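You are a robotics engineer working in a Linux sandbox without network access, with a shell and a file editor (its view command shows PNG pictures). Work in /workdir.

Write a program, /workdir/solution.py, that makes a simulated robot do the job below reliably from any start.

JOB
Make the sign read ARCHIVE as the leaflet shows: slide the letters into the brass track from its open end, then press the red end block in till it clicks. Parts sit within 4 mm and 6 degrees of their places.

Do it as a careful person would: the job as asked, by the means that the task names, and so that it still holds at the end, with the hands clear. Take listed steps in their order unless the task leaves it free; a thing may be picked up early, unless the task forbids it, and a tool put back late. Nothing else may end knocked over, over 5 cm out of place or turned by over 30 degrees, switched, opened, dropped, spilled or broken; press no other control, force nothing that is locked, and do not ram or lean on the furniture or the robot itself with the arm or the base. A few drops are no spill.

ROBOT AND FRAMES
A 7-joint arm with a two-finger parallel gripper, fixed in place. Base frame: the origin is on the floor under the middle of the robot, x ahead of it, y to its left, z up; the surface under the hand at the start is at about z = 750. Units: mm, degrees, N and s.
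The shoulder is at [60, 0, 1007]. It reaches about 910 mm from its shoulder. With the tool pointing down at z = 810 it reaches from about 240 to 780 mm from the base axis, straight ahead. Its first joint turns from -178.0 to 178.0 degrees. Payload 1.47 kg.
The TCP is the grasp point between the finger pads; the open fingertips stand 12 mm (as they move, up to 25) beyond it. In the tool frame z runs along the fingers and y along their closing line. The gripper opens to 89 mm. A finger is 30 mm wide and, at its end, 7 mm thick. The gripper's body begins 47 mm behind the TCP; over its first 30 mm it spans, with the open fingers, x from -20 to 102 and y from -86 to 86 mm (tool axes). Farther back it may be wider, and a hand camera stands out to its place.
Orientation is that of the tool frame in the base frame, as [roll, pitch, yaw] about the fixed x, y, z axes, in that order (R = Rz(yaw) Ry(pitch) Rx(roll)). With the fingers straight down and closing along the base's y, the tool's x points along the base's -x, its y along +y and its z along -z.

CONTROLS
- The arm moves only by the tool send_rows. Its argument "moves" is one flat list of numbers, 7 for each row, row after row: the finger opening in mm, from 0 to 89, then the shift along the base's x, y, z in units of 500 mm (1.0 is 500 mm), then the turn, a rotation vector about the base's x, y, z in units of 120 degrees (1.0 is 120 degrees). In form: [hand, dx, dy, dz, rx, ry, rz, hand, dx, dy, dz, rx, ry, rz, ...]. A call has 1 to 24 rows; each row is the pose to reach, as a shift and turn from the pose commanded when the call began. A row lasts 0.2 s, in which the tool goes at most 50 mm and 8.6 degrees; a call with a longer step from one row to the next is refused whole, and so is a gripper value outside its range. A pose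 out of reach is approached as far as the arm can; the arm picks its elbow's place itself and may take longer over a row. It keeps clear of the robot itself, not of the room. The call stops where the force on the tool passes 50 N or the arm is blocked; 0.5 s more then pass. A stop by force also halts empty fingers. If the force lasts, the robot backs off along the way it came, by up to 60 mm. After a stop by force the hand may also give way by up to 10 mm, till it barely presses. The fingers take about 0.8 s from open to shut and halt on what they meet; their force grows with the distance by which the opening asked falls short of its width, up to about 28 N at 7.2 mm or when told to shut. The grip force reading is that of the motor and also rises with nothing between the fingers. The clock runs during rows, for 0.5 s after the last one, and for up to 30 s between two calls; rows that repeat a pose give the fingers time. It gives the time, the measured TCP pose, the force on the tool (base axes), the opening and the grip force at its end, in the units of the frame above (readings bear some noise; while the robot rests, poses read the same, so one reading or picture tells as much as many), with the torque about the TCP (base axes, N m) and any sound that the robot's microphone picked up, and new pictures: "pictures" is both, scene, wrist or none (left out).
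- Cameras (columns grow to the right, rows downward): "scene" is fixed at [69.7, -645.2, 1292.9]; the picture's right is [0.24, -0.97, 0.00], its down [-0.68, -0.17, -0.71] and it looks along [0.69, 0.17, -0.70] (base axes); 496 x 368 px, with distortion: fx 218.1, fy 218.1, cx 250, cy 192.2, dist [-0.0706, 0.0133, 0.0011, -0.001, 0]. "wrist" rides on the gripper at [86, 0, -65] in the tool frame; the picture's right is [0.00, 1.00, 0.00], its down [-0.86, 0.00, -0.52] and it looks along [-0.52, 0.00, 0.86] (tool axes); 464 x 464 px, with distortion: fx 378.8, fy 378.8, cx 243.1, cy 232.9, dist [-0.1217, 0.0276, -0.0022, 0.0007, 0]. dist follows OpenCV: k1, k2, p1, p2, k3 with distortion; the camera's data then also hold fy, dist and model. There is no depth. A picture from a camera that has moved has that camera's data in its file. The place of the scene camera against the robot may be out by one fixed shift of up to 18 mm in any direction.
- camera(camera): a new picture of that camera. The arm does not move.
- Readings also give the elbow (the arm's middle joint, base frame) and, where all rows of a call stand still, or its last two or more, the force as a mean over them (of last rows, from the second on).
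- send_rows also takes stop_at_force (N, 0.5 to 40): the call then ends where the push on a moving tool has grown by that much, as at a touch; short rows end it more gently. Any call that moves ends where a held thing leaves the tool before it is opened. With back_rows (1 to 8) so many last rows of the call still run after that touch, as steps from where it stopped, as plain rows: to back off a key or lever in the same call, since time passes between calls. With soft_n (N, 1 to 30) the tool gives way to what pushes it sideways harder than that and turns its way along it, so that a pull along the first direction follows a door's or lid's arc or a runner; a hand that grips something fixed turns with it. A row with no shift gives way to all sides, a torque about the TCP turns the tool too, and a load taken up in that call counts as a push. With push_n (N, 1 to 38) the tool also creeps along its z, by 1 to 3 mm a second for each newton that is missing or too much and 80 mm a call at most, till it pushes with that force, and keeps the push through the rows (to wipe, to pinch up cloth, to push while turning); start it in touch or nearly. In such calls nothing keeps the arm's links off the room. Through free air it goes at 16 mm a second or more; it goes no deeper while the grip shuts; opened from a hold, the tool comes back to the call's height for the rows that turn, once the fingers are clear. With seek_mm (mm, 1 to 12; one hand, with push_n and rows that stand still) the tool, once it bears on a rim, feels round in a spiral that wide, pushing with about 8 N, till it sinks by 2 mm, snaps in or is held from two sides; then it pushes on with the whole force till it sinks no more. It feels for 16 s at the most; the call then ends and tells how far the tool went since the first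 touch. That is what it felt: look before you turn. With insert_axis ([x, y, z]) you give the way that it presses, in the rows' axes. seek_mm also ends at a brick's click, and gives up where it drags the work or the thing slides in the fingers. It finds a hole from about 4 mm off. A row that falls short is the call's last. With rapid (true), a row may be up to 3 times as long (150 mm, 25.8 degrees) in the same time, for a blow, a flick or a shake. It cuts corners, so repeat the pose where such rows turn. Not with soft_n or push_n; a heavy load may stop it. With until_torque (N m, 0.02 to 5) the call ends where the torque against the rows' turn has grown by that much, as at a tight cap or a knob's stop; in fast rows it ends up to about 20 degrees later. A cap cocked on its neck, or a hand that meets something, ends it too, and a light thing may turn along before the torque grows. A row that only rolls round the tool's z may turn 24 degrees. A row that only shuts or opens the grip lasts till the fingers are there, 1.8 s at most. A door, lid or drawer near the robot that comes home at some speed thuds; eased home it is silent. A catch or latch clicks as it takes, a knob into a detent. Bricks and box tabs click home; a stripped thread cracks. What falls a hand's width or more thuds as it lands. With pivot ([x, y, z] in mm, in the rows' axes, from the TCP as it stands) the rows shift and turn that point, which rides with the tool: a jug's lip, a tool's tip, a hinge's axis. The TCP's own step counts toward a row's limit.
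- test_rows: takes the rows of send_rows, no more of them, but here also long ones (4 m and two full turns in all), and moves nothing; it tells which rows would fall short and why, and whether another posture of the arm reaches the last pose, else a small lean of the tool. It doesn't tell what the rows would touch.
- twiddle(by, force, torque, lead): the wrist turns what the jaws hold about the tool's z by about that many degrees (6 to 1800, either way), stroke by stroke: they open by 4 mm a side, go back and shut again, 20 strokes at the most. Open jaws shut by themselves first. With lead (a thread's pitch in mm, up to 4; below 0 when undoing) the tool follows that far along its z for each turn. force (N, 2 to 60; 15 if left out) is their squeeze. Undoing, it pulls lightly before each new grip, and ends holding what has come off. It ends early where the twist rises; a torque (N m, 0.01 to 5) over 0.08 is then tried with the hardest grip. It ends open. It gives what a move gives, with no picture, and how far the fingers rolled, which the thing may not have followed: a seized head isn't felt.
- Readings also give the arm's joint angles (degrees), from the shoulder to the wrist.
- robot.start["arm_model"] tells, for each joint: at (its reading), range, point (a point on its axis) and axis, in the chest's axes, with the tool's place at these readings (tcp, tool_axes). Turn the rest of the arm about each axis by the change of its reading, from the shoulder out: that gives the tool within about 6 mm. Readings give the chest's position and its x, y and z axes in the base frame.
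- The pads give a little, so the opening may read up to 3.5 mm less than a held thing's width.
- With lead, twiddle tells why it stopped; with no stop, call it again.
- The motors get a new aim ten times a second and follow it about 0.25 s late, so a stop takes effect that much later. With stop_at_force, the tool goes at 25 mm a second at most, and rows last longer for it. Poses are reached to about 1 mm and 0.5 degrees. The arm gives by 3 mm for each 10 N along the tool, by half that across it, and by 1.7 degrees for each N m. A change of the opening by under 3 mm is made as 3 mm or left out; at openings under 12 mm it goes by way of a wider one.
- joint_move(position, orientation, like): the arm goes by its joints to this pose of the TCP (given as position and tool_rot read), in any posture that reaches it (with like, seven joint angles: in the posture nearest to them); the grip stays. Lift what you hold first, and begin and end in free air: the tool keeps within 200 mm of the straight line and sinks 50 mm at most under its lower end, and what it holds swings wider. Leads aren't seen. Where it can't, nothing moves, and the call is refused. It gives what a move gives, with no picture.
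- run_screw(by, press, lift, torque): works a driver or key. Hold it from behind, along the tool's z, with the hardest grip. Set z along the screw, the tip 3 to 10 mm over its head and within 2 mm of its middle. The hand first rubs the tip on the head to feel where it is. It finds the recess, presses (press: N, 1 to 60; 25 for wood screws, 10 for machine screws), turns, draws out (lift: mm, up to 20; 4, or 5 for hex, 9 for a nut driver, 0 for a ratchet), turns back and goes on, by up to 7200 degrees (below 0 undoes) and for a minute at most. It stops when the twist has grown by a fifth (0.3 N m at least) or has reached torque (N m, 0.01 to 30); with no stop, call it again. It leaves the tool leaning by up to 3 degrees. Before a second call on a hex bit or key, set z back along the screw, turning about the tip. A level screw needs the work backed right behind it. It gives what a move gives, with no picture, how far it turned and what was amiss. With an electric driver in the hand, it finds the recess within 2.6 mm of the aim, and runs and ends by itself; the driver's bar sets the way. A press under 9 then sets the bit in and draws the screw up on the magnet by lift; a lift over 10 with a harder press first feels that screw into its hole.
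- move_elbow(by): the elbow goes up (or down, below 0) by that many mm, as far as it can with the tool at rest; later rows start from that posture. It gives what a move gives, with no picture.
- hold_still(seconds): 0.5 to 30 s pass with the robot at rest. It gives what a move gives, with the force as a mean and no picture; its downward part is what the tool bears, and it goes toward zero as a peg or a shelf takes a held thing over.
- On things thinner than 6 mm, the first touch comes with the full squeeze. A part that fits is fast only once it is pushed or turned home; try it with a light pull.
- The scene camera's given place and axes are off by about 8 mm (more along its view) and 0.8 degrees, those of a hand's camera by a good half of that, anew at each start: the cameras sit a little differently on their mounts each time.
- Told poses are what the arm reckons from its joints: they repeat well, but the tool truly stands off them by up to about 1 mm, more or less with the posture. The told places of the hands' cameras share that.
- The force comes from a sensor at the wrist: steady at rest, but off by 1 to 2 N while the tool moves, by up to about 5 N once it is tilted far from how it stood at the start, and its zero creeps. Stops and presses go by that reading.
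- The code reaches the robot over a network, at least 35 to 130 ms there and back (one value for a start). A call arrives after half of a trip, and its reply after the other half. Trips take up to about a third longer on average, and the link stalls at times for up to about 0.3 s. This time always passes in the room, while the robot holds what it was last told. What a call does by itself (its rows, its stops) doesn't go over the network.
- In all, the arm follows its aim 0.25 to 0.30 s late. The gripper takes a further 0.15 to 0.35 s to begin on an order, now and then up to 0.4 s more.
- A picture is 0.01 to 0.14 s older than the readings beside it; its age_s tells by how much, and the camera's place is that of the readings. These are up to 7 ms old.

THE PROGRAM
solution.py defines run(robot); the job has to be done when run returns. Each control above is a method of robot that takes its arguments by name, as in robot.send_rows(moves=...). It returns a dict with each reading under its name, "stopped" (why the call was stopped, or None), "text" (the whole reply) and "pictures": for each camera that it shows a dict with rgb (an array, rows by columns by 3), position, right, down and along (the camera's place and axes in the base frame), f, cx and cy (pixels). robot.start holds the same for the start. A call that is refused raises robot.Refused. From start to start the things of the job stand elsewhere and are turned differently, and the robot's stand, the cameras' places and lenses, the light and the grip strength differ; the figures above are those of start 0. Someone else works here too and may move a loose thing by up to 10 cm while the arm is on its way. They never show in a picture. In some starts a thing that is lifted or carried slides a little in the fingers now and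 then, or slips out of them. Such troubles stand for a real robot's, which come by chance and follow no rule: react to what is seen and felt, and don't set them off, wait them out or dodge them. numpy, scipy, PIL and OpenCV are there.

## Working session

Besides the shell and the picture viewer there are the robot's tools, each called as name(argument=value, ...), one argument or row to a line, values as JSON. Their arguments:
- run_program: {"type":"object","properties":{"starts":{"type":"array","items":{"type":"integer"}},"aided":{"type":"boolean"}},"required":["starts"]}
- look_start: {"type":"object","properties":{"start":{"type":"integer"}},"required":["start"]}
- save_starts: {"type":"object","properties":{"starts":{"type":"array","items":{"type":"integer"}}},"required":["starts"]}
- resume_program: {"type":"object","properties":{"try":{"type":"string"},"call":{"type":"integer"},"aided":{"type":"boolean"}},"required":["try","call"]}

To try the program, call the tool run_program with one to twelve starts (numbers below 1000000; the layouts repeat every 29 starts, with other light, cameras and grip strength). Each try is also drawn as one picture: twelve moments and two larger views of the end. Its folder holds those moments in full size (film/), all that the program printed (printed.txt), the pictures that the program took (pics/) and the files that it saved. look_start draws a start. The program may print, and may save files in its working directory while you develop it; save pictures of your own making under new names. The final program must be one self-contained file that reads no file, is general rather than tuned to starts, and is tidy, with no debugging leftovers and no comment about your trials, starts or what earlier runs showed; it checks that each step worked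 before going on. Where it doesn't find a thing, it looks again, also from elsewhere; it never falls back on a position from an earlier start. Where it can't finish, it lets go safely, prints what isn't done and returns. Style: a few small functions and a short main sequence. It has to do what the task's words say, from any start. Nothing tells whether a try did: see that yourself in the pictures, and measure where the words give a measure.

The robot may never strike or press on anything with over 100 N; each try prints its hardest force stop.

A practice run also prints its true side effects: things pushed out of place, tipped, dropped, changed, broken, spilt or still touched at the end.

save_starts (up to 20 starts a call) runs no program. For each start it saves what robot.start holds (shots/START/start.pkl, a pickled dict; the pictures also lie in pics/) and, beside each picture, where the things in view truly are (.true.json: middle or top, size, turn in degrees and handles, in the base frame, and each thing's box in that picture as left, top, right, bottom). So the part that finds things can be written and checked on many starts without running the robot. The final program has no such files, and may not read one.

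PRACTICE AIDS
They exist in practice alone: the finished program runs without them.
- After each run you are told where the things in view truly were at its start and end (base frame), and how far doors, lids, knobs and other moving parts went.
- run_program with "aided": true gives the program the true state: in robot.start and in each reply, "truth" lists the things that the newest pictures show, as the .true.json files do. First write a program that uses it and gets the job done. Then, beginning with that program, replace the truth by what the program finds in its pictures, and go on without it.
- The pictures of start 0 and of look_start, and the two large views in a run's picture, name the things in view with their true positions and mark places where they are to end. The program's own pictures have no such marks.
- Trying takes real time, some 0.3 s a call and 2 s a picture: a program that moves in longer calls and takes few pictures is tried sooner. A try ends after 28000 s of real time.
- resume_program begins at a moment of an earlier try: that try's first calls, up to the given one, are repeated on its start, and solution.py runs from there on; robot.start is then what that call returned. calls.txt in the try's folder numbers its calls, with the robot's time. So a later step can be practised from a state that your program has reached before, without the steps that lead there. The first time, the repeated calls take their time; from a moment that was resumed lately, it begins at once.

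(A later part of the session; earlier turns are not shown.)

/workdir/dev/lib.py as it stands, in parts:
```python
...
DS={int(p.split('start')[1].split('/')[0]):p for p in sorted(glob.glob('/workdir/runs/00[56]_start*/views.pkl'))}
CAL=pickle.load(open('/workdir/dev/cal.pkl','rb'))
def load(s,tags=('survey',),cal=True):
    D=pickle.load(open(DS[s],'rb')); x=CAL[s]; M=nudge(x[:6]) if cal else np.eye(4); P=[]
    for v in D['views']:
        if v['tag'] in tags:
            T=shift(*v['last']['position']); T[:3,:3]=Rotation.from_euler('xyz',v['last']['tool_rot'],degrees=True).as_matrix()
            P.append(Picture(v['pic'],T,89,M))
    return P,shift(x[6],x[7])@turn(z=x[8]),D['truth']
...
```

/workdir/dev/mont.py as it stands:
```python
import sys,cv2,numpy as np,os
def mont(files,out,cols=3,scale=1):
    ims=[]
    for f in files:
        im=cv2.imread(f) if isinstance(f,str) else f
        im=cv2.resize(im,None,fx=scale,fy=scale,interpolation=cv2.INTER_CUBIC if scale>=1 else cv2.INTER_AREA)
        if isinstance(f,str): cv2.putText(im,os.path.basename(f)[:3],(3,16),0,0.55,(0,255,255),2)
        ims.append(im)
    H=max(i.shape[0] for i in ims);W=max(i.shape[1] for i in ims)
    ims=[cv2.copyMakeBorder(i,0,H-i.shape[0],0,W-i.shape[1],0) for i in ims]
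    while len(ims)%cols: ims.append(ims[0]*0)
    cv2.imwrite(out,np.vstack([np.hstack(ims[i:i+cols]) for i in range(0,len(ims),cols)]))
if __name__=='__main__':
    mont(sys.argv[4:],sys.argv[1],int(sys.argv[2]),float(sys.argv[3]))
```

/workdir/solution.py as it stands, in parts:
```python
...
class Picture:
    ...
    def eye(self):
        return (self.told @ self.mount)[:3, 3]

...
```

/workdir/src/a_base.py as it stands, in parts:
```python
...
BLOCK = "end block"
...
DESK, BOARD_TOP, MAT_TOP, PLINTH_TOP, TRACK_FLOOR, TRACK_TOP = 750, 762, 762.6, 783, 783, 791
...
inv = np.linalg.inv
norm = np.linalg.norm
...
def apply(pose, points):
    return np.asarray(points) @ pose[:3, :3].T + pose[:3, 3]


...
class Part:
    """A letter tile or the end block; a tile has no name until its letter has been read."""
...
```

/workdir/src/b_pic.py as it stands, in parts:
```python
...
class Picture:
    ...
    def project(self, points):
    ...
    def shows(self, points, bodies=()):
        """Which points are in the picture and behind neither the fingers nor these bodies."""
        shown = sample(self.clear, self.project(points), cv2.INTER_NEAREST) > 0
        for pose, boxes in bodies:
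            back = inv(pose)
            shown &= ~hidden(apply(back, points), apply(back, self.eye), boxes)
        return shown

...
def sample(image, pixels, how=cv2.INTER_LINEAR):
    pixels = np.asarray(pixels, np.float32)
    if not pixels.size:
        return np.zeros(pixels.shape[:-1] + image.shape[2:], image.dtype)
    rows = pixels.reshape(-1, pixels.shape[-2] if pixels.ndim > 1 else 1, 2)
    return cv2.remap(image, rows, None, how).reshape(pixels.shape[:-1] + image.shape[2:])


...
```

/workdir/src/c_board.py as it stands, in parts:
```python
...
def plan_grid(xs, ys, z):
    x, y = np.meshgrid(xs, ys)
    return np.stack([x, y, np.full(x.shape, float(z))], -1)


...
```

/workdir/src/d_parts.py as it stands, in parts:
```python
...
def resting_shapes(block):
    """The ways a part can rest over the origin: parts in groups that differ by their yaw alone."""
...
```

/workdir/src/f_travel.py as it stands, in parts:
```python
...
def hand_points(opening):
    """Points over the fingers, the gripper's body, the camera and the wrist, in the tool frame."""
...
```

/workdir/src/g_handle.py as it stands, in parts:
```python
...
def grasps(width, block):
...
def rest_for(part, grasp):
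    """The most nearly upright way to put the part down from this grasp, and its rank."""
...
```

```bash
cd /workdir && cat src/g_handle.py dev/x3.py dev/dbg.py dev/lib.py dev/t5.py
```

```text
# ---------------------------------------------------------------- picking up and putting down

STANDOFF = 50


@dataclass
class Grasp:
    """A way to hold a part: the tool's pose in the part's frame, and the width between the fingers."""
    tool: np.ndarray
    span: float
    area: float

    @property
    def fits_pocket(self):
        return abs(self.tool[1, 1]) > 0.99 and self.tool[2, 2] < -0.85


@lru_cache(None)
def grasps(width, block):
    foot, body = part_boxes(width, block)
    height = body[1][2]
    sides = ((turn(z=90), foot if block else body, width), (turn(), body, 2 * body[1][1]), (turn(x=90), body, height))
    found = []
    for (closing, face, span), roll, flip, aside, depth in product(
            sides, range(0, 360, 10), (0, 180), (0, -7, 7), range(-9, 13, 2)):
        tool = shift(z=height / 2) @ closing @ turn(y=roll) @ turn(z=flip) @ shift(aside, 0, depth - fingertip(span))
        pad = (-15, -99, -15), (15, 99, fingertip(span))
        size = np.subtract(face[1], face[0])
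        bulk = face[0] + size * (np.indices((6, 6, 6)).reshape(3, -1).T + 0.5) / 6
        area = (box_distance(apply(inv(tool), bulk), pad) < 0).mean() * size.prod() / abs(size @ closing[:3, 1])
        on_foot = span < 13 and box_distance(apply(inv(tool), creases((foot,), 4)[0]), pad).min() < 2.5
        if area > 55 and not on_foot:
            found.append(Grasp(tool, span, area))
    return found


def can_rest(grasp, rest):
    """Whether the hand stays off the desk when it puts the part down in this way."""
    tool = rest @ grasp.tool
    points = hand_points(round(grasp.span))
    heights = points @ tool[2, :3] + tool[2, 3]
    return tool[2, 2] < -0.3 and abs(tool[2, 1]) < 0.3 and heights.min() > 1.5 and heights[points[:, 2] < -30].min() > 12


def rest_for(part, grasp):
    """The most nearly upright way to put the part down from this grasp, and its rank."""
    nearest = min((shape.width for shape, _ in resting_shapes(part.name == BLOCK)), key=lambda w: abs(w - part.width))
    rests = [poses[0] for shape, poses in resting_shapes(part.name == BLOCK) if shape.width == nearest]
    for rank, rest in enumerate(rests[:3]):
        for pose in (rest, rest @ turn(z=180)):
            pose = shift(z=-min(apply(pose, corners(box))[:, 2].min() for box in part.boxes)) @ pose
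            if can_rest(grasp, pose):
                return pose, min(rank, 1)
    return None, None


def plan_grasp(arm, bench, part):
    """The grasp, and the opening to come in with, that gets the part to the pocket in the fewest moves."""
    options = []
    for grasp in grasps(round(part.width), part.name == BLOCK):
        tool = part.pose @ grasp.tool
        if tool[2, 2] < -0.45 and abs(tool[2, 1]) < 0.6:
            rest, rank = rest_for(part, grasp)
            if rest is not None:
                moves = 0 if part.name and grasp.fits_pocket and not rank else 1 + rank
                leans = np.degrees(np.arccos(np.clip([-tool[2, 2], -(rest @ grasp.tool)[2, 2]], -1, 1)))
                aside = abs(apply(inv(grasp.tool), [0, 0, part.height / 2])[0])
                cost = 100 * moves + (leans ** 2 @ [0.012, 0.008]) + 4000 / min(grasp.area, 450) + 0.3 * aside
                options.append((cost, moves, grasp, tool))
    options.sort(key=lambda option: option[0])
    tools = np.array([option[3] for option in options]).reshape(-1, 4, 4)
    usable = reachable(arm, bench, tools) & reachable(arm, bench, tools @ shift(z=-STANDOFF))
    best = np.inf, None, None
    for cost, moves, grasp, tool in (option for option, ok in zip(options, usable) if ok):
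        if cost >= best[0]:
            break
        if clearance(tool, grasp.span, bench, part)[0] < 1.5 or not moves and pocket_pose(arm, bench, part, grasp) is None:
            continue
        way_in = [tool @ shift(z=-back) for back in (0, 12, 25, STANDOFF)]
        for spare, penalty in ((22, 0), (14, 8), (8, 30), (5, 120)):
            room = clearance(way_in, grasp.span + spare, bench, part).min()
            total = cost + penalty + 12 * max(3.5 - room, 0)
            if room > 1 and total < best[0]:
                best = total, grasp, grasp.span + spare
    if best[1] is None:
        raise Trouble("no grasp is free and within reach")
    log("GRASP", part.name, round(best[0]), "span", best[1].span, "open", best[2], "area", round(best[1].area), "tool in part", best[1].tool[:3, 1:].T.ravel(), "lean", np.degrees(np.arccos(-(part.pose @ best[1].tool)[2, 2])).round())  # DBG
    return best[1:]


def pocket_pose(arm, bench, part, grasp):
    """How the part is turned in the track's frame when this grasp sets it in the pocket, or None."""
    flips = [turn()] if part.name != BLOCK else [turn(z=180 * (grasp.tool[0, 0] < 0))]
    for flip in flips if part.name and grasp.fits_pocket else []:
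        tool = bench.in_pocket(part.name).pose @ flip @ grasp.tool
        way_in = np.array([shift(z=up) @ tool for up in (0, 20, 60)])
        if clearance(way_in, grasp.span + 10, bench, part).min() > 2 and reachable(arm, bench, way_in).all():
            return flip
    return None


def check_hold(arm, grasp):
    if not grasp.span - 4.5 < arm.opening < grasp.span + 2.5:
        raise Trouble("the part is not in the fingers")


def pick_up(arm, bench, part):
    """Take the part from the desk; its grasp."""
    grasp, opening = plan_grasp(arm, bench, part)
    open_up(arm, bench)
    standoff = part.pose @ grasp.tool @ shift(z=-STANDOFF)
    travel(arm, bench, over(arm, bench, standoff))
    pictures = [arm.look()]
    seen = refine(part, pictures, bench.bodies(part), (0.5, 0.5, 3, 3, 3, 1, 50))
    log("PRE1", seen.dbg2, seen.centre - part.centre)  # DBG
    if seen.fit > 0.3:
        arm.set_grip(opening)
        arm.move(standoff, 15)
        seen = refine(part, [arm.look()], bench.bodies(part), (0.5, 0.5, 3, 3, 3, 1, 50), (5, 4, 3, 2))
        log("PRE2", seen.dbg2, seen.centre - part.centre, rotvec(seen.pose @ inv(part.pose)))  # DBG
        dump("pre", seen.pose, seen.width, seen.name)  # DBG
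    if seen.fit < 0.3 or norm(seen.centre - part.centre) > 4:
        inspect(arm, bench, part)
        raise Trouble("the part is not where it was")
    if not arm.move(seen.pose @ grasp.tool, 5, stop_at_force=5) and apart(arm.pose, seen.pose @ grasp.tool) > 3:
        arm.move(standoff, 15)
        bench.loose.remove(part)
        raise Trouble("the fingers met something on the way in")
    arm.set_grip(max(grasp.span - 9, 0))
    bench.loose.remove(part)
    check_hold(arm, grasp)
    hold = inv(seen.pose) @ arm.pose
    hold[:3, 3] += grasp.tool[:3, 1] * ((grasp.tool - hold)[:3, 3] @ grasp.tool[:3, 1])
    hold[:3, :3] = grasp.tool[:3, :3]
    arm.move(shift(z=12) @ arm.pose @ shift(z=-8), 6)
    arm.move(standoff, 12)
    rise(arm, bench)
    check_hold(arm, grasp)
    return replace(grasp, tool=hold)


def see_hold(arm, picture, part, grasp):
    """The grasp as the picture shows it, since a part can slide and turn between the fingers."""
    check_hold(arm, grasp)
    pad = picture.tool @ shift(z=15)
    held = replace(part, pose=picture.tool @ inv(grasp.tool))
    slips = np.array(list(product(np.arange(-9, 9.1, 1), np.arange(-6, 14.1, 1), np.arange(-30, 31, 3))))
    poses = np.array([pad @ shift(x, 0, z) @ turn(y=angle) for x, z, angle in slips]) @ inv(pad) @ held.pose
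    points, directions = part.edges()
    pixels, tangent = picture.tangents(apply_all(poses, points), directions @ poses[:, :3, :3].transpose(0, 2, 1))
    shown = ~hidden(points, apply_all(inv(poses), picture.eye[None]), part.boxes)
    score = (picture.alignment(pixels, tangent) * shown).sum(1)
    fits = [refine(replace(part, pose=pose), [picture], [], IN_HAND, (4, 3, 2), picture.tool)
            for pose in (held.pose, *poses[np.argsort(-score)[:8]])]
    best = max(fits, key=lambda fit: fit.evidence + 3 * (fit is fits[0]))
    for f in (fits[0], best): log("HOLD", f.dbg2, round(f.evidence, 1), (inv(picture.tool) @ (f.pose - held.pose))[:3, 3], rotvec(inv(picture.tool) @ f.pose @ grasp.tool))  # DBG
    dump("hold", best.pose, best.width, best.name, held.pose)  # DBG
    return replace(grasp, tool=inv(best.pose) @ picture.tool) if best.evidence > 3 else grasp


def free_place(arm, bench, part, grasp):
    """A pose for the part on the bare desk before the board from which it is easy to take again."""
    rest, rank = rest_for(part, grasp)
    spots = apply(bench.board, plan_grid(np.arange(-240, 241, 60), (-125, -165, -205), DESK)).reshape(-1, 3)
    places = np.array([shift(*spot) @ turn(z=yaw) @ rest for spot in spots for yaw in range(0, 360, 20)])
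    outward = places[:, :2, 3] - arm.kinematics.points[0, :2]
    along_arm = abs((places[:, :2, 2 if rank else 0] * outward).sum(1)) / norm(outward, axis=1)
    room = gaps(places[:, :3, 3] * [1, 1, 0] + [0, 0, DESK + 120], bench)
    tools = places @ grasp.tool
    postures, _ = arm.kinematics.solve(tools)
    strain = np.maximum(abs(postures - arm.kinematics.limits.mean(1)) - np.diff(arm.kinematics.limits).T / 2 + 40, 0)
    cost = (-4 * room + 0.05 * norm(tools[:, :2, 3] - arm.pose[:2, 3], axis=1) + 2 * strain.sum(1)
            + 0.2 * abs(norm(outward, axis=1) - 470) + 200 * (along_arm > 0.9) + np.maximum(30 - abs(postures[:, 5]), 0))
    for index in np.argsort(cost):
        tool = tools[index]
        way = np.array([tool, tool @ shift(z=-STANDOFF), shift(z=40) @ tool, shift(z=CRUISE - tool[2, 3]) @ tool])
        if reachable(arm, bench, way).all() and clearance(shift(z=10) @ way, grasp.span + 16, bench).min() > 11:
            return places[index]
    raise Trouble("no free place on the desk")


def touch_down(arm, depth, force=3):
    """Lower the hand slowly, by `depth` at most; True if it touched."""
    rows = int(np.clip(depth / 1.2, 2, 24))
    return not arm.send(np.outer(np.arange(1, rows + 1) / rows, [0, 0, -depth, 0, 0, 0]), stop_at_force=force)


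def stand_aside(arm, bench, part, grasp):
    """Put the held part on the bare desk, upright if the grasp allows it, and look at it there."""
    place = free_place(arm, bench, part, grasp)
    travel(arm, bench, shift(z=30) @ place @ grasp.tool)
    grasp = see_hold(arm, arm.look(), part, grasp)
    arm.move(shift(z=8) @ place @ grasp.tool, 5, stop_at_force=5)
    touch_down(arm, 16)
    log("PUT", (arm.pose - place @ grasp.tool)[:3, 3])  # DBG
    arm.set_grip(grasp.span + 16)
    arm.move(arm.pose @ shift(z=-STANDOFF), 10)
    bench.loose.append(replace(part, pose=place))
    inspect(arm, bench, bench.loose[-1])


# ---------------------------------------------------------------- loading the track

def see_track(pictures, bench, bodies=()):
    tiles = [(part.pose, part.boxes) for part in bench.loose + list(map(bench.slot, bench.placed))]
    sign = refine(Sign(bench.track), pictures, [*tiles, *bodies], LEVEL, (6, 4, 3, 2))
    log("TRACK", sign.dbg2, (inv(bench.board) @ sign.pose @ shift(91))[:3, 3], rotvec(inv(bench.board) @ sign.pose))  # DBG
    if sign.fit < 0.3:
        raise Trouble("the track is not where it was")
    bench.track = sign.pose


def aim(arm, point, target):
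    """Bring a point of the tool frame as near to the target as the arm's steps allow."""
    for gain in (1, 0.7, 0.5, 0.5):
        error = target - apply(arm.pose, point)
        if abs(error[:2]).max() < 0.55:
            break
        arm.send([np.r_[gain * error, 0, 0, 0]] * 2)


def set_in_pocket(arm, bench, part, grasp, flip):
    """Lower the held part into the pocket at the track's open end and let go of it."""
    def hover(height):
        return shift(z=height) @ bench.in_pocket(part.name).pose @ flip @ grasp.tool

    travel(arm, bench, shift(z=CRUISE - hover(0)[2, 3]) @ shift(*-45 * hover(0)[:2, 0]) @ hover(0))
    pictures = [arm.look()]
    grasp = see_hold(arm, pictures[0], part, grasp)
    arm.move(shift(z=CRUISE - hover(0)[2, 3]) @ hover(0), 20)
    arm.move(hover(20), 10)
    pictures.append(arm.look())
    grasp = see_hold(arm, pictures[1], part, grasp)
    see_track(pictures, bench, [(pictures[1].tool @ inv(grasp.tool), part.boxes)])
    foot = inv(grasp.tool)[:3, 3]
    for x, y in ((0, 0), (0, 0.8), (0, -0.8), (1, 0), (-1, 0), (1, 0.8), (-1, -0.8), (1, -0.8), (-1, 0.8)):
        goal = shift(*bench.track[:3, :2] @ [x, y]) @ hover(11)
        arm.move(goal, 5)
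        aim(arm, foot, apply(goal, foot))
        touch_down(arm, 14)
        check_hold(arm, grasp)
        height = apply(inv(bench.in_pocket(part.name).pose) @ arm.pose, foot)
        log("SEAT", part.name, height, arm.force)  # DBG
        if height[2] < 5.5:
            arm.set_grip(grasp.span + 10)
            return
    raise Trouble("the part does not go into the pocket")


def pusher(bench, x, tips):
    """The pose in which the shut fingers' leading edge is at x along the track, their tips at that height."""
    return bench.track @ shift(x + 15, 0, tips + fingertip(0)) @ turn(z=180) @ DOWN


def slide_home(arm, bench, letter):
    """Push the tile from the pocket along the track until it meets its neighbour."""
    behind = POCKET_END + 4
    home = apply(inv(bench.track), bench.slot(letter).centre)[0] + WIDTH[letter] / 2
    arm.move(arm.pose @ shift(z=-35), 12)
    arm.grip = 0
    travel(arm, bench, pusher(bench, behind, TRACK_TOP + 38))
    arm.move(pusher(bench, behind, TRACK_TOP + 3), 5, stop_at_force=4)
    arm.move(pusher(bench, home + 4, TRACK_TOP + 3), 4, stop_at_force=3)
    arm.move(pusher(bench, home - 3, TRACK_TOP + 3), 0.5, stop_at_force=2.5)
    log("SLID", letter, (inv(pusher(bench, home, TRACK_TOP + 3)) @ arm.pose)[:3, 3], arm.force)  # DBG
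    arm.move(arm.pose @ shift(x=8), 8)
    arm.move(arm.pose @ shift(z=-60), 20)
    picture = arm.look()
    slot = bench.slot(letter)
    seen = refine(slot, [picture], bench.bodies(), (0.3, 0.3, 10, 10, 10, 3, 50))
    log("SLOT", seen.dbg2, apply(inv(slot.pose), seen.pose[:3, 3]))  # DBG
    dump("slot", seen.pose, seen.width, seen.name)  # DBG


def press_home(arm, bench):
    arm.move(arm.pose @ shift(z=-35), 12)
    arm.look()
    arm.set_grip(0)
    arm.move(pusher(bench, POCKET_START + 3.5, TRACK_FLOOR + 34), 5, stop_at_force=4)
    touch_down(arm, 14)
    for i in range(14):
        arm.send([[0, 0, -1, 0, 0, 0]] * 2)
    arm.move(arm.pose @ shift(z=-60), 20)
    arm.look()
def run(robot):
    arm=Arm(robot)
    bench=get_bearings(arm)
    for p in [p for p in bench.loose if not p.name]: inspect(arm,bench,p)
    for name in [*WORD,BLOCK]:
        for k in range(4):
            part=next(p for p in bench.loose if p.name==name)
            log('CPU',time.process_time())
            grasp=pick_up(arm,bench,part)
            flip=pocket_pose(arm,bench,part,grasp)
            if flip is None: stand_aside(arm,bench,part,grasp); continue
            set_in_pocket(arm,bench,part,grasp,flip)
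            press_home(arm,bench) if name==BLOCK else slide_home(arm,bench,name)
            bench.placed.append(name)
            break
    open_up(arm,bench); look_at(arm,bench,apply(bench.track,[0,0,800]),-45,40,280)


import sys, pickle, os, time
np.set_printoptions(suppress=True, linewidth=250, precision=2)
_N = [0]
def log(*a):
    with open("log.txt", "a") as f: print(*a, file=f)
def brief(r):
    skip = ("t:", "position", "tool_rot", "contact_force", "ft_torque", "gripper_width", "finger_force", "joint angles", "elbow", "chest", "joints allow", "picture", "no picture")
    extra = [l for l in r["text"].split("\n") if l and not l.startswith(skip)]
    return f"t{r['t']} p{r['position']} r{r['tool_rot']} F{r['contact_force']} g{r['gripper_width']}/{r['finger_force']} {' | '.join(extra)}"
def keep(shot, arm):
    _N[0] += 1
    s = dict(shot); s["rgb"] = cv2.imencode(".png", shot["rgb"])[1]
    with open("shots.pkl", "ab") as f: pickle.dump((_N[0], s, arm.pose, arm.opening, arm.mount.copy()), f)
    log("pic", _N[0])
def dump(tag, *a):
    with open("dump.pkl", "ab") as f: pickle.dump((tag, _N[0], a), f)
import pickle,glob,sys,time
for f in sorted(glob.glob('/workdir/src/[a-y]_*.py')): exec(compile(open(f).read(),f,'exec'))
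np.set_printoptions(suppress=True,linewidth=200,precision=2)
from mont import mont
DS={int(p.split('start')[1].split('/')[0]):p for p in sorted(glob.glob('/workdir/runs/00[56]_start*/views.pkl'))}
CAL=pickle.load(open('/workdir/dev/cal.pkl','rb'))
def load(s,tags=('survey',),cal=True):
    D=pickle.load(open(DS[s],'rb')); x=CAL[s]; M=nudge(x[:6]) if cal else np.eye(4); P=[]
    for v in D['views']:
        if v['tag'] in tags:
            T=shift(*v['last']['position']); T[:3,:3]=Rotation.from_euler('xyz',v['last']['tool_rot'],degrees=True).as_matrix()
            P.append(Picture(v['pic'],T,89,M))
    return P,shift(x[6],x[7])@turn(z=x[8]),D['truth']
def crop(pic,part,size=34,out=200,draw=True):
    c=pic.project(part.centre); r=size*379/norm(pic.eye-part.centre); k=out/2/r
    im=cv2.warpAffine(pic.rgb,np.array([[k,0,out/2-k*c[0]],[0,k,out/2-k*c[1]]]),(out,out),flags=cv2.INTER_CUBIC)[:,:,::-1].copy()
    P,_=part.edges(); P=apply(part.pose,P); P=P[pic.shows(P,[(part.pose,part.boxes)])]
    if draw:
        for p in (pic.project(P)-c)*k+out/2: cv2.circle(im,(int(round(p[0])),int(round(p[1]))),1,(255,0,0),-1)
    return im
VERB=[1]
def log(*a):
    if VERB[0]: print(*a)
def dump(*a): pass
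exec(open('lib.py').read())
class R: pass
for s in [int(a) for a in sys.argv[1:]] or DS:
    pics,B,tr=load(s,('survey','block')); print('==',s); t0=time.time()
    r=R(); r.start=pickle.load(open(f'../shots/{s}/start.pkl','rb')); arm=Arm(r)
    b=Bench(B,B); VERB[0]=len(sys.argv)==2; take_stock(pics,b); VERB[0]=1; print(time.time()-t0,len(b.loose),len(b.clutter))
    for p in list(b.loose):
        if p.name in('N','F'): continue
        try:
            g,o=plan_grasp(arm,b,p)
            if pocket_pose(arm,b,p,g) is None: pl=free_place(arm,b,p,g); print('   place',apply(inv(B),pl[:3,3]),pl[2,:3],arm.kinematics.solve(pl@g.tool)[0].round())
        except Trouble as e: print(p.name,e)
    print(time.time()-t0)
```

```bash
cd /workdir && ls runs runs/008* shots/0 shots/0/pics; cat dev/mont.py; cat tab.py; python3 tab.py | head -70
```

```text
runs:
002_start1
004_start0
005_start11
005_start13
006_start0
006_start12
006_start14
006_start17
006_start2
006_start20
006_start22
006_start23
006_start24
006_start26
006_start6
006_start9
007_start0
008_start0

runs/008_start0:
calls.txt
film
film.png
log.txt
pics
printed.txt
shots.pkl
solution.py

shots/0:
pics
start.pkl

shots/0/pics:
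000_scene.json
000_scene.png
000_scene.true.json
000_wrist.json
000_wrist.png
000_wrist.true.json
import sys,cv2,numpy as np,os
def mont(files,out,cols=3,scale=1):
    ims=[]
    for f in files:
        im=cv2.imread(f) if isinstance(f,str) else f
        im=cv2.resize(im,None,fx=scale,fy=scale,interpolation=cv2.INTER_CUBIC if scale>=1 else cv2.INTER_AREA)
        if isinstance(f,str): cv2.putText(im,os.path.basename(f)[:3],(3,16),0,0.55,(0,255,255),2)
        ims.append(im)
    H=max(i.shape[0] for i in ims);W=max(i.shape[1] for i in ims)
    ims=[cv2.copyMakeBorder(i,0,H-i.shape[0],0,W-i.shape[1],0) for i in ims]
    while len(ims)%cols: ims.append(ims[0]*0)
    cv2.imwrite(out,np.vstack([np.hstack(ims[i:i+cols]) for i in range(0,len(ims),cols)]))
if __name__=='__main__':
    mont(sys.argv[4:],sys.argv[1],int(sys.argv[2]),float(sys.argv[3]))
import json,pickle
for s in range(29):
    T={}
    for c in ('scene','wrist'):
        for t in json.load(open(f'shots/{s}/pics/000_{c}.true.json'))['things']: T[t['name']]=t
    d=pickle.load(open(f'shots/{s}/start.pkl','rb'))
    print('==',s,d['position'],d['tool_rot'],d['pictures']['scene']['position'],d['pictures']['scene']['f'],d['pictures']['wrist']['f'],d['pictures']['wrist']['rgb'].shape)
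    print('  '+' | '.join(f"{n.replace('letter ','').replace(' tile','').replace('sign ','')} {int(t['centre'][0])},{int(t['centre'][1])},{int(t['centre'][2])} y{int(t.get('yaw',0))}"+(f" T{t['tilt']} h{t['foot_top_z'][1]-t['foot_top_z'][0]:.0f}" if t.get('tilt') else '') for n,t in sorted(T.items())))
== 0 [397.5, -236.5, 1080.0] [180.0, 0.0, -179.8] [  69.7 -645.2 1292.9] 218.1 378.8 (464, 464, 3)
  end block 320,-546,770 y114 T102 h23 | a 484,-421,782 y-135 | c 465,-188,770 y71 | e 617,-347,782 y6 | f 371,-534,782 y-135 | h 185,-518,782 y161 | i 439,-449,782 y-141 | n 545,-361,782 y-135 | r 188,-616,763 y-148 T90 h26 | v 524,-180,782 y-166 | base 398,-370,785 y-135 | leaflet 614,-548,883 y-133 | parts board 435,-407,764 y-135
== 1 [425.9, -322.4, 1028.1] [-180.0, 0.0, -179.9] [  69.1 -645.9 1292.2] 285.4 378.8 (464, 464, 3)
  end block 295,-648,770 y49 T102 h23 | a 520,-456,782 y-135 | c 382,-341,770 y-72 | e 600,-348,782 y37 | f 407,-569,782 y-135 | h 210,-612,770 y157 | i 465,-477,782 y103 | n 580,-396,782 y-135 | r 314,-553,782 y120 | v 499,-218,770 y52 | base 434,-405,785 y-135 | leaflet 646,-596,883 y-136 | parts board 470,-442,764 y-135
== 2 [239.0, -278.2, 1053.6] [180.0, 0.0, -180.0] [  50.4 -639.6 1446.4] 246.6 378.8 (464, 464, 3)
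  end block 118,-807,758 y-17 T102 h23 | a 327,-600,782 y58 | c 114,-519,758 y-115 T95 h21 | e 447,-351,782 y-122 | h 160,-659,782 y1 | i 315,-537,782 y86 | n 403,-502,782 y-135 | r 17,-742,770 y-17 | v 329,-312,770 y147 | base 257,-511,785 y-135 | parts board 293,-548,764 y-135
== 3 [423.3, -137.8, 1061.6] [-180.0, 0.1, 180.0] [  61.5 -490.4 1448.8] 287.1 378.8 (464, 464, 3)
  end block 327,-575,770 y31 T102 h23 | a 522,-430,782 y-154 | c 419,-209,770 y12 | e 550,-286,782 y-73 | h 177,-563,770 y-177 | i 424,-431,782 y35 | n 545,-361,782 y-135 | r 272,-482,782 y-61 | v 463,-173,770 y-32 | base 398,-370,785 y-135 | parts board 435,-407,764 y-135
== 4 [435.9, -155.6, 1077.5] [-180.0, 0.0, 180.0] [ 222.8  626.8 1456.7] 225.5 378.8 (464, 464, 3)
  index card 622,-311,751 y-132 | a 360,-600,782 y-49 | c 179,-462,770 y-176 | e 491,-433,782 y149 | h 62,-751,770 y-49 | r 105,-620,782 y-18 | v 261,-373,765 y-38 T90 h30
== 5 [343.6, -236.5, 1105.9] [179.9, 0.1, -179.9] [  64.6 -635.4 1293.4] 210.5 378.8 (464, 464, 3)
  end block 266,-735,770 y38 T102 h23 | a 446,-544,782 y-14 | c 320,-386,770 y90 | e 641,-385,782 y93 | h 207,-593,782 y-115 | i 400,-525,782 y-66 | n 509,-467,782 y-135 | r 231,-660,782 y125 | v 360,-346,770 y70 | base 363,-476,785 y-135 | parts board 400,-513,764 y-135
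== 6 [298.2, -387.3, 1104.3] [-179.9, -0.1, -179.9] [  62.3 -640.8 1449. ] 267.5 378.8 (464, 464, 3)
  end block 309,-712,770 y119 T102 h23 | a 471,-544,782 y-158 | c 434,-285,763 y126 T90 h27 | e 588,-365,782 y-24 | f 336,-640,782 y-135 | h 188,-627,782 y93 | i 418,-578,782 y-173 | n 509,-467,782 y-135 | r 171,-712,770 y-70 | v 382,-315,758 y-165 T95 h21 | base 363,-476,785 y-135 | parts board 400,-513,764 y-135
== 7 [190.9, -390.7, 1051.5] [179.8, 0.0, -179.9] [ 216.9 -635.5 1288.7] 268.8 378.8 (464, 464, 3)
  a 349,-526,782 y101 | c 397,-322,782 y-172 | e 495,-372,782 y35 | f 230,-675,782 y-135 | h 134,-619,782 y179 | i 312,-609,782 y-69 | n 403,-502,782 y-135 | r 76,-568,763 y138 T90 h26 | v 206,-424,765 y-35 T90 h30 | base 257,-511,785 y-135 | parts board 294,-548,764 y-135
== 8 [63.8, -506.3, 1052.0] [179.9, 0.0, -180.0] [ 411.2  629.9 1456.2] 232.9 378.8 (464, 464, 3)
  end block 389,-643,771 y74 T99 h21 | a 475,-461,782 y143 | c 425,-289,770 y168 | e 572,-292,782 y-103 | f 371,-605,782 y-135 | h 233,-531,782 y-75 | i 428,-548,782 y-135 | r 231,-698,758 y127 T95 h21 | v 530,-259,782 y156 | base 398,-440,785 y-135
== 9 [69.2, -367.0, 1042.9] [180.0, 0.0, -180.0] [ 395.1  625.2 1460. ] 215.1 378.8 (464, 464, 3)
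  end block 340,-673,770 y34 T102 h23 | a 499,-516,782 y6 | c 359,-397,758 y34 T95 h21 | e 692,-266,770 y129 | h 255,-631,782 y6 | i 447,-541,783 y-28 T7 h41 | r 291,-600,782 y-65 | v 505,-267,770 y-4
== 10 [207.2, -472.6, 1093.9] [180.0, 0.0, -179.8] [ 399.1 -637.9 1447.2] 257.9 378.8 (464, 464, 3)
  end block 288,-557,770 y-133 T102 h23 | a 472,-411,782 y139 | c 424,-196,758 y-133 T95 h21 | e 593,-336,782 y145 | f 371,-534,782 y-135 | h 202,-499,782 y-128 | i 428,-477,782 y-135 | r 183,-590,770 y55 | v 318,-312,770 y-50 | base 398,-370,785 y-135 | parts board 435,-407,764 y-135
== 11 [354.0, -297.9, 1092.6] [180.0, 0.0, 179.9] [  68.5 -498.3 1291.3] 246.6 378.8 (464, 464, 3)
  end block 336,-752,770 y-102 T102 h23 | a 496,-532,782 y-171 | c 326,-445,770 y-69 | e 615,-364,782 y-124 | h 174,-744,770 y118 | i 427,-606,782 y-29 | n 545,-502,782 y-135 | r 262,-642,782 y169 | v 484,-290,765 y128 T90 h30 | base 398,-511,785 y-135 | parts board 435,-548,764 y-135
== 12 [120.3, -370.4, 1115.1] [-180.0, -0.1, 180.0] [ 390.8 -497.6 1446. ] 247.7 378.8 (464, 464, 3)
  end block 221,-698,770 y125 T102 h23 | a 429,-493,782 y-168 | c 417,-250,770 y71 | e 556,-266,770 y-43 | f 301,-605,782 y-135 | h 111,-664,770 y-86 | i 357,-532,782 y32 | r 231,-596,782 y-49 | v 266,-356,758 y-162 T95 h21 | base 327,-440,785 y-135 | parts board 364,-477,764 y-135
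== 13 [115.1, -437.6, 1049.5] [180.0, 0.0, -180.0] [ 389.  -491.6 1288. ] 233.9 378.8 (464, 464, 3)
  end block 170,-779,758 y31 T102 h23 | a 409,-533,782 y-112 | c 255,-387,770 y-84 | e 534,-259,770 y-150 | f 265,-640,782 y-135 | h 109,-701,770 y157 | i 326,-520,783 y-122 T6 h42 | n 438,-467,782 y-135 | r 126,-636,782 y-90 | v 394,-361,782 y52 | base 292,-476,785 y-135 | parts board 329,-513,764 y-135
== 14 [-17.7, -516.5, 1106.9] [-179.9, 0.0, 180.0] [ 406.2  622.4 1309.6] 244.2 378.8 (464, 464, 3)
  end block 182,-728,762 y90 | a 414,-554,782 y45 | c 201,-462,770 y-135 | e 555,-261,770 y152 | h 185,-528,782 y21 | i 367,-481,782 y69 | r 107,-634,770 y-67 | v 330,-313,770 y-115
== 15 [117.3, -374.1, 1007.3] [180.0, 0.0, 180.0] [ 219.2 -490.8 1286. ] 236.4 378.8 (464, 464, 3)
  end block 323,-628,770 y-56 T102 h23 | a 527,-409,782 y34 | c 525,-131,770 y117 | e 518,-284,782 y-162 | f 371,-534,782 y-135 | h 156,-560,770 y-95 | i 428,-477,782 y-135 | r 313,-525,782 y24 | v 482,-151,765 y135 T90 h30 | base 398,-370,785 y-135 | parts board 435,-407,764 y-135
== 16 [307.0, -302.0, 1049.5] [180.0, 0.0, -180.0] [ 394.3 -633.6 1290.4] 267.7 378.8 (464, 464, 3)
  end block 282,-563,770 y-43 T102 h23 | a 489,-461,782 y-55 | c 456,-251,782 y105 | e 605,-346,782 y-111 | f 336,-569,782 y-135 | h 245,-597,782 y-15 | i 423,-427,782 y79 | n 509,-396,782 y-135 | r 146,-624,770 y-179 | v 489,-165,770 y38 | base 363,-405,785 y-135 | parts board 400,-442,764 y-135
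== 17 [462.7, 10.5, 1016.1] [180.0, 0.0, 180.0] [ 220.8 -635.2 1448.6] 233.9 378.8 (464, 464, 3)
  end block 344,-684,758 y-92 T102 h23 | index card 764,-170,751 y-132 | a 471,-400,782 y124 | c 292,-357,770 y-101 | e 712,-246,762 y-16 T90 h24 | h 154,-552,770 y117 | i 440,-452,782 y-117 | n 545,-361,782 y-135 | r 204,-494,782 y-91 | v 521,-189,782 y70
== 18 [455.0, -279.8, 1040.0] [-180.0, 0.1, 180.0] [  66.9 -648.  1290. ] 202.3 378.8 (464, 464, 3)
  end block 129,-803,758 y-72 T102 h23 | index card 622,-311,751 y-132 | a 388,-559,782 y-61 | c 254,-398,770 y144 | e 482,-367,782 y6 | h 45,-687,782 y162 | i 319,-606,782 y-18 | n 403,-502,782 y-135 | r 61,-741,770 y-71 | v 167,-481,770 y-99 | rubber stamp 700,-375,789 y-130 | base 257,-511,785 y-135 | parts board 294,-548,764 y-135
== 19 [390.0, -38.1, 1091.2] [-180.0, 0.0, -180.0] [  68.2 -490.6 1293.2] 217.9 378.8 (464, 464, 3)
  end block 320,-597,770 y139 T102 h23 | a 504,-474,782 y-179 | c 550,-260,782 y-149 | e 612,-423,782 y-95 | h 266,-546,782 y55 | i 422,-514,782 y-3 | r 206,-564,782 y-161 | v 349,-375,770 y-104
== 20 [424.3, -222.6, 1059.4] [-180.0, 0.0, 180.0] [  54.4 -637.6 1447.6] 247.3 378.8 (464, 464, 3)
  end block 190,-677,758 y15 T102 h23 | index card 728,-205,751 y-132 | a 406,-455,782 y-71 | c 401,-227,770 y178 | e 605,-310,782 y-14 | h 207,-593,782 y-161 | i 378,-494,782 y-41 | n 509,-396,782 y-135 | r 137,-612,763 y-125 T90 h26 | v 430,-198,758 y-111 T95 h21 | base 363,-405,785 y-135 | parts board 400,-442,764 y-135
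== 21 [29.7, -472.3, 1108.1] [-179.9, 0.0, -180.0] [ 390.4 -639.9 1448. ] 233.4 378.8 (464, 464, 3)
  end block 295,-667,770 y74 T102 h23 | a 440,-544,782 y-33 | c 423,-295,770 y-172 | e 506,-390,782 y-154 | h 139,-634,782 y-71 | i 374,-547,782 y114 | r 234,-619,782 y75 | v 330,-402,770 y72
== 22 [435.7, -303.1, 1020.8] [-180.0, 0.0, -179.9] [ 224.6  480.3 1452.9] 271.6 378.8 (464, 464, 3)
  index card 658,-346,751 y-132 | a 418,-610,782 y-134 | c 341,-350,763 y147 T90 h27 | e 303,-656,782 y-97 | h 54,-772,764 y-125 T90 h28 | i 336,-586,782 y163 | n 439,-537,782 y-135 | r 153,-711,782 y-59 | v 462,-377,782 y-135 | rubber stamp 735,-410,789 y-130 | base 292,-547,785 y-135 | parts board 329,-583,764 y-135 | stationery drawer 222,-363,637 y0
== 23 [179.9, -371.7, 1051.2] [-179.9, 0.0, -179.9] [  60.8 -639.2 1288.8] 232.4 378.8 (464, 464, 3)
  end block 295,-814,770 y45 T102 h23 | a 470,-570,782 y11 | c 388,-398,770 y-90 | e 556,-421,782 y169 | h 151,-777,770 y-2 | i 394,-607,782 y-163 | r 170,-687,782 y33 | v 474,-437,782 y79 | base 363,-547,785 y-135 | parts board 400,-583,764 y-135 | stationery drawer 292,-363,637 y0
== 24 [-37.2, -522.7, 1085.4] [-179.9, 0.0, -180.0] [ 384.6  477.7 1464.2] 239.3 378.8 (464, 464, 3)
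  end block 335,-640,770 y-44 T102 h23 | a 460,-568,782 y-99 | c 364,-333,763 y-52 T90 h27 | e 601,-331,758 y-32 T95 h21 | h 185,-712,782 y-1 | i 357,-619,782 y-135 | r 112,-731,770 y6 | v 435,-264,758 y-169 T95 h21
== 25 [358.0, -293.2, 1109.6] [180.0, 0.0, -179.9] [  71.3 -499.6 1294. ] 227.0 378.8 (464, 464, 3)
  end block 349,-634,770 y-129 T102 h23 | a 571,-517,782 y102 | c 418,-380,770 y-10 | e 622,-319,782 y10 | h 240,-697,770 y-149 | i 499,-548,782 y-135 | n 615,-431,782 y-135 | r 244,-533,763 y-60 T90 h26 | v 593,-237,782 y90 | base 469,-440,785 y-135 | parts board 506,-477,764 y-135
== 26 [454.1, -22.7, 1022.7] [-179.9, 0.1, -179.8] [  51.6 -635.4 1448.5] 218.8 378.8 (464, 464, 3)
  end block 129,-717,759 y-63 T98 h21 | index card 693,-240,751 y-132 | a 470,-484,782 y-111 | c 332,-300,758 y64 T95 h21 | e 576,-372,782 y153 | h 225,-574,782 y-76 | i 376,-530,782 y136 | r 72,-633,763 y33 T90 h26 | v 446,-321,782 y46
== 27 [419.8, -330.1, 1055.6] [180.0, 0.1, -180.0] [ 216.6  629.3 1453.6] 227.6 378.8 (464, 464, 3)
  a 537,-464,782 y-64 | c 430,-328,758 y-112 T95 h21 | e 704,-300,782 y-125 | f 442,-604,782 y-135 | h 282,-561,782 y58 | i 498,-498,782 y135 | n 615,-431,782 y-135 | v 569,-221,770 y122 | base 469,-440,785 y-135 | leaflet 674,-634,883 y-137 | parts board 506,-477,764 y-135 | stationery drawer 399,-257,637 y0
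== 28 [482.2, -56.9, 1022.3] [180.0, 0.0, 180.0] [  64.7 -644.  1449.3] 269.0 378.8 (464, 464, 3)
  end block 272,-773,758 y42 T102 h23 | index card 693,-240,751 y-132 | a 462,-484,782 y177 | c 349,-310,770 y-45 | e 518,-339,782 y41 | h 137,-681,770 y-96 | i 382,-532,782 y108 | n 474,-431,782 y-135 | r 229,-600,782 y-130 | v 419,-218,770 y106
```

View /workdir/start0/pics/000_scene.png

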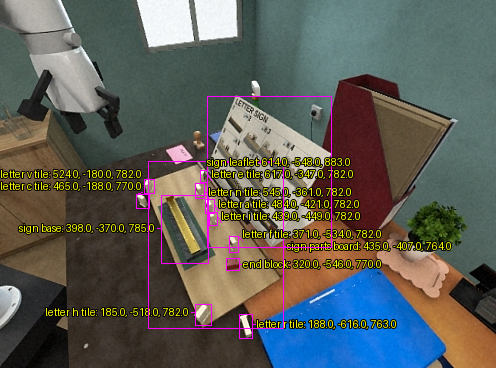

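```bash
cd /workdir/dev && cat > t6.py <<'E'
exec(open('lib.py').read())
for name,w in ((BLOCK,32),('R',26),('I',15)):
    part=Part(np.eye(4),w,name)
    shapes=[(s,p[0]) for s,p in resting_shapes(name==BLOCK) if abs(s.width-w)<2.6][:4]
    for k,(s,rest0) in enumerate(shapes):
        out={}
        for g in grasps(w,name==BLOCK):
            tool=rest0@g.tool
            pts=hand_points(round(g.span)); h=pts@tool[2,:3]+tool[2,3]
            if tool[2,2]<-0.45 and abs(tool[2,1])<0.6 and h.min()>1.5:
                rest,rank=rest_for(part,g)
                if rank==0:
                    key=(g.span,int(np.degrees(np.arccos(-tool[2,2])).round()),int(np.degrees(np.arccos(-(rest@g.tool)[2,2])).round()),'camup' if tool[2,0]>0 else 'camdown')
                    out[key]=max(out.get(key,0),round(g.area))
        print(name,k,out if k else len(out))
E
python3 t6.py
```

```text
end block 0 14
end block 1 {(11.0, 40, 50, 'camdown'): 66, (11.0, 60, 30, 'camup'): 66}
end block 2 {}
end block 3 {}
R 0 24
R 1 {(12, 20, 70, 'camdown'): 442, (12, 30, 60, 'camdown'): 468, (12, 40, 50, 'camdown'): 364, (12, 50, 40, 'camup'): 312, (12, 60, 30, 'camup'): 442}
R 2 {(26, 35, 60, 'camdown'): 132, (26, 25, 70, 'camdown'): 144}
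R 3 {}
I 0 24
I 1 {(12, 20, 70, 'camdown'): 165, (12, 30, 60, 'camdown'): 165, (12, 40, 50, 'camdown'): 105, (12, 50, 40, 'camup'): 120, (12, 60, 30, 'camup'): 165}
I 2 {(15, 35, 60, 'camdown'): 132, (15, 25, 70, 'camdown'): 144}
I 3 {}
```

```bash
cd /workdir/dev && cat > t7.py <<'E'
exec(open('lib.py').read())
ims=[]
for s in DS:
    if s not in CAL: continue
    pics,B,tr=load(s,('survey','spin'))
    grid=apply(B,plan_grid(np.arange(-560,561,2.5),np.arange(220,-421,-2.5),DESK))
    tot=0;cnt=1e-9
    for p in pics:
        w=(p.shows(grid)*(300/norm(grid-p.eye,axis=2))**4)[...,None]
        tot=tot+w*sample(p.smooth,p.project(grid));cnt=cnt+w
    im=np.uint8(tot/cnt)[:,:,::-1].copy()
    for y in (-100,-150,-200,-250,-300): 
        r=int((220-y)/2.5); cv2.line(im,(0,r),(25,r),(0,255,255)); cv2.putText(im,str(y),(26,r+3),0,0.35,(0,255,255)); cv2.line(im,(215,r),(230,r),(0,255,255))
    cv2.putText(im,str(s),(3,16),0,0.6,(0,255,255),2)
    o=apply(inv(B),[60,0,0]); print(s,o)
    ims.append(im)
mont(ims,'/tmp/a.png',3)
E
python3 t7.py
```

```text
11 [-123.28 -601.27    0.  ]
13 [-172.67 -500.62    0.  ]
0 [ -22.8  -500.06    0.  ]
12 [-122.11 -500.52    0.  ]
2 [-221.7  -500.41    0.  ]
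20 [ -72.34 -501.34    0.  ]
22 [-223.1  -551.03    0.  ]
23 [-173.64 -600.73    0.  ]
6 [-121.78 -550.59    0.  ]
```

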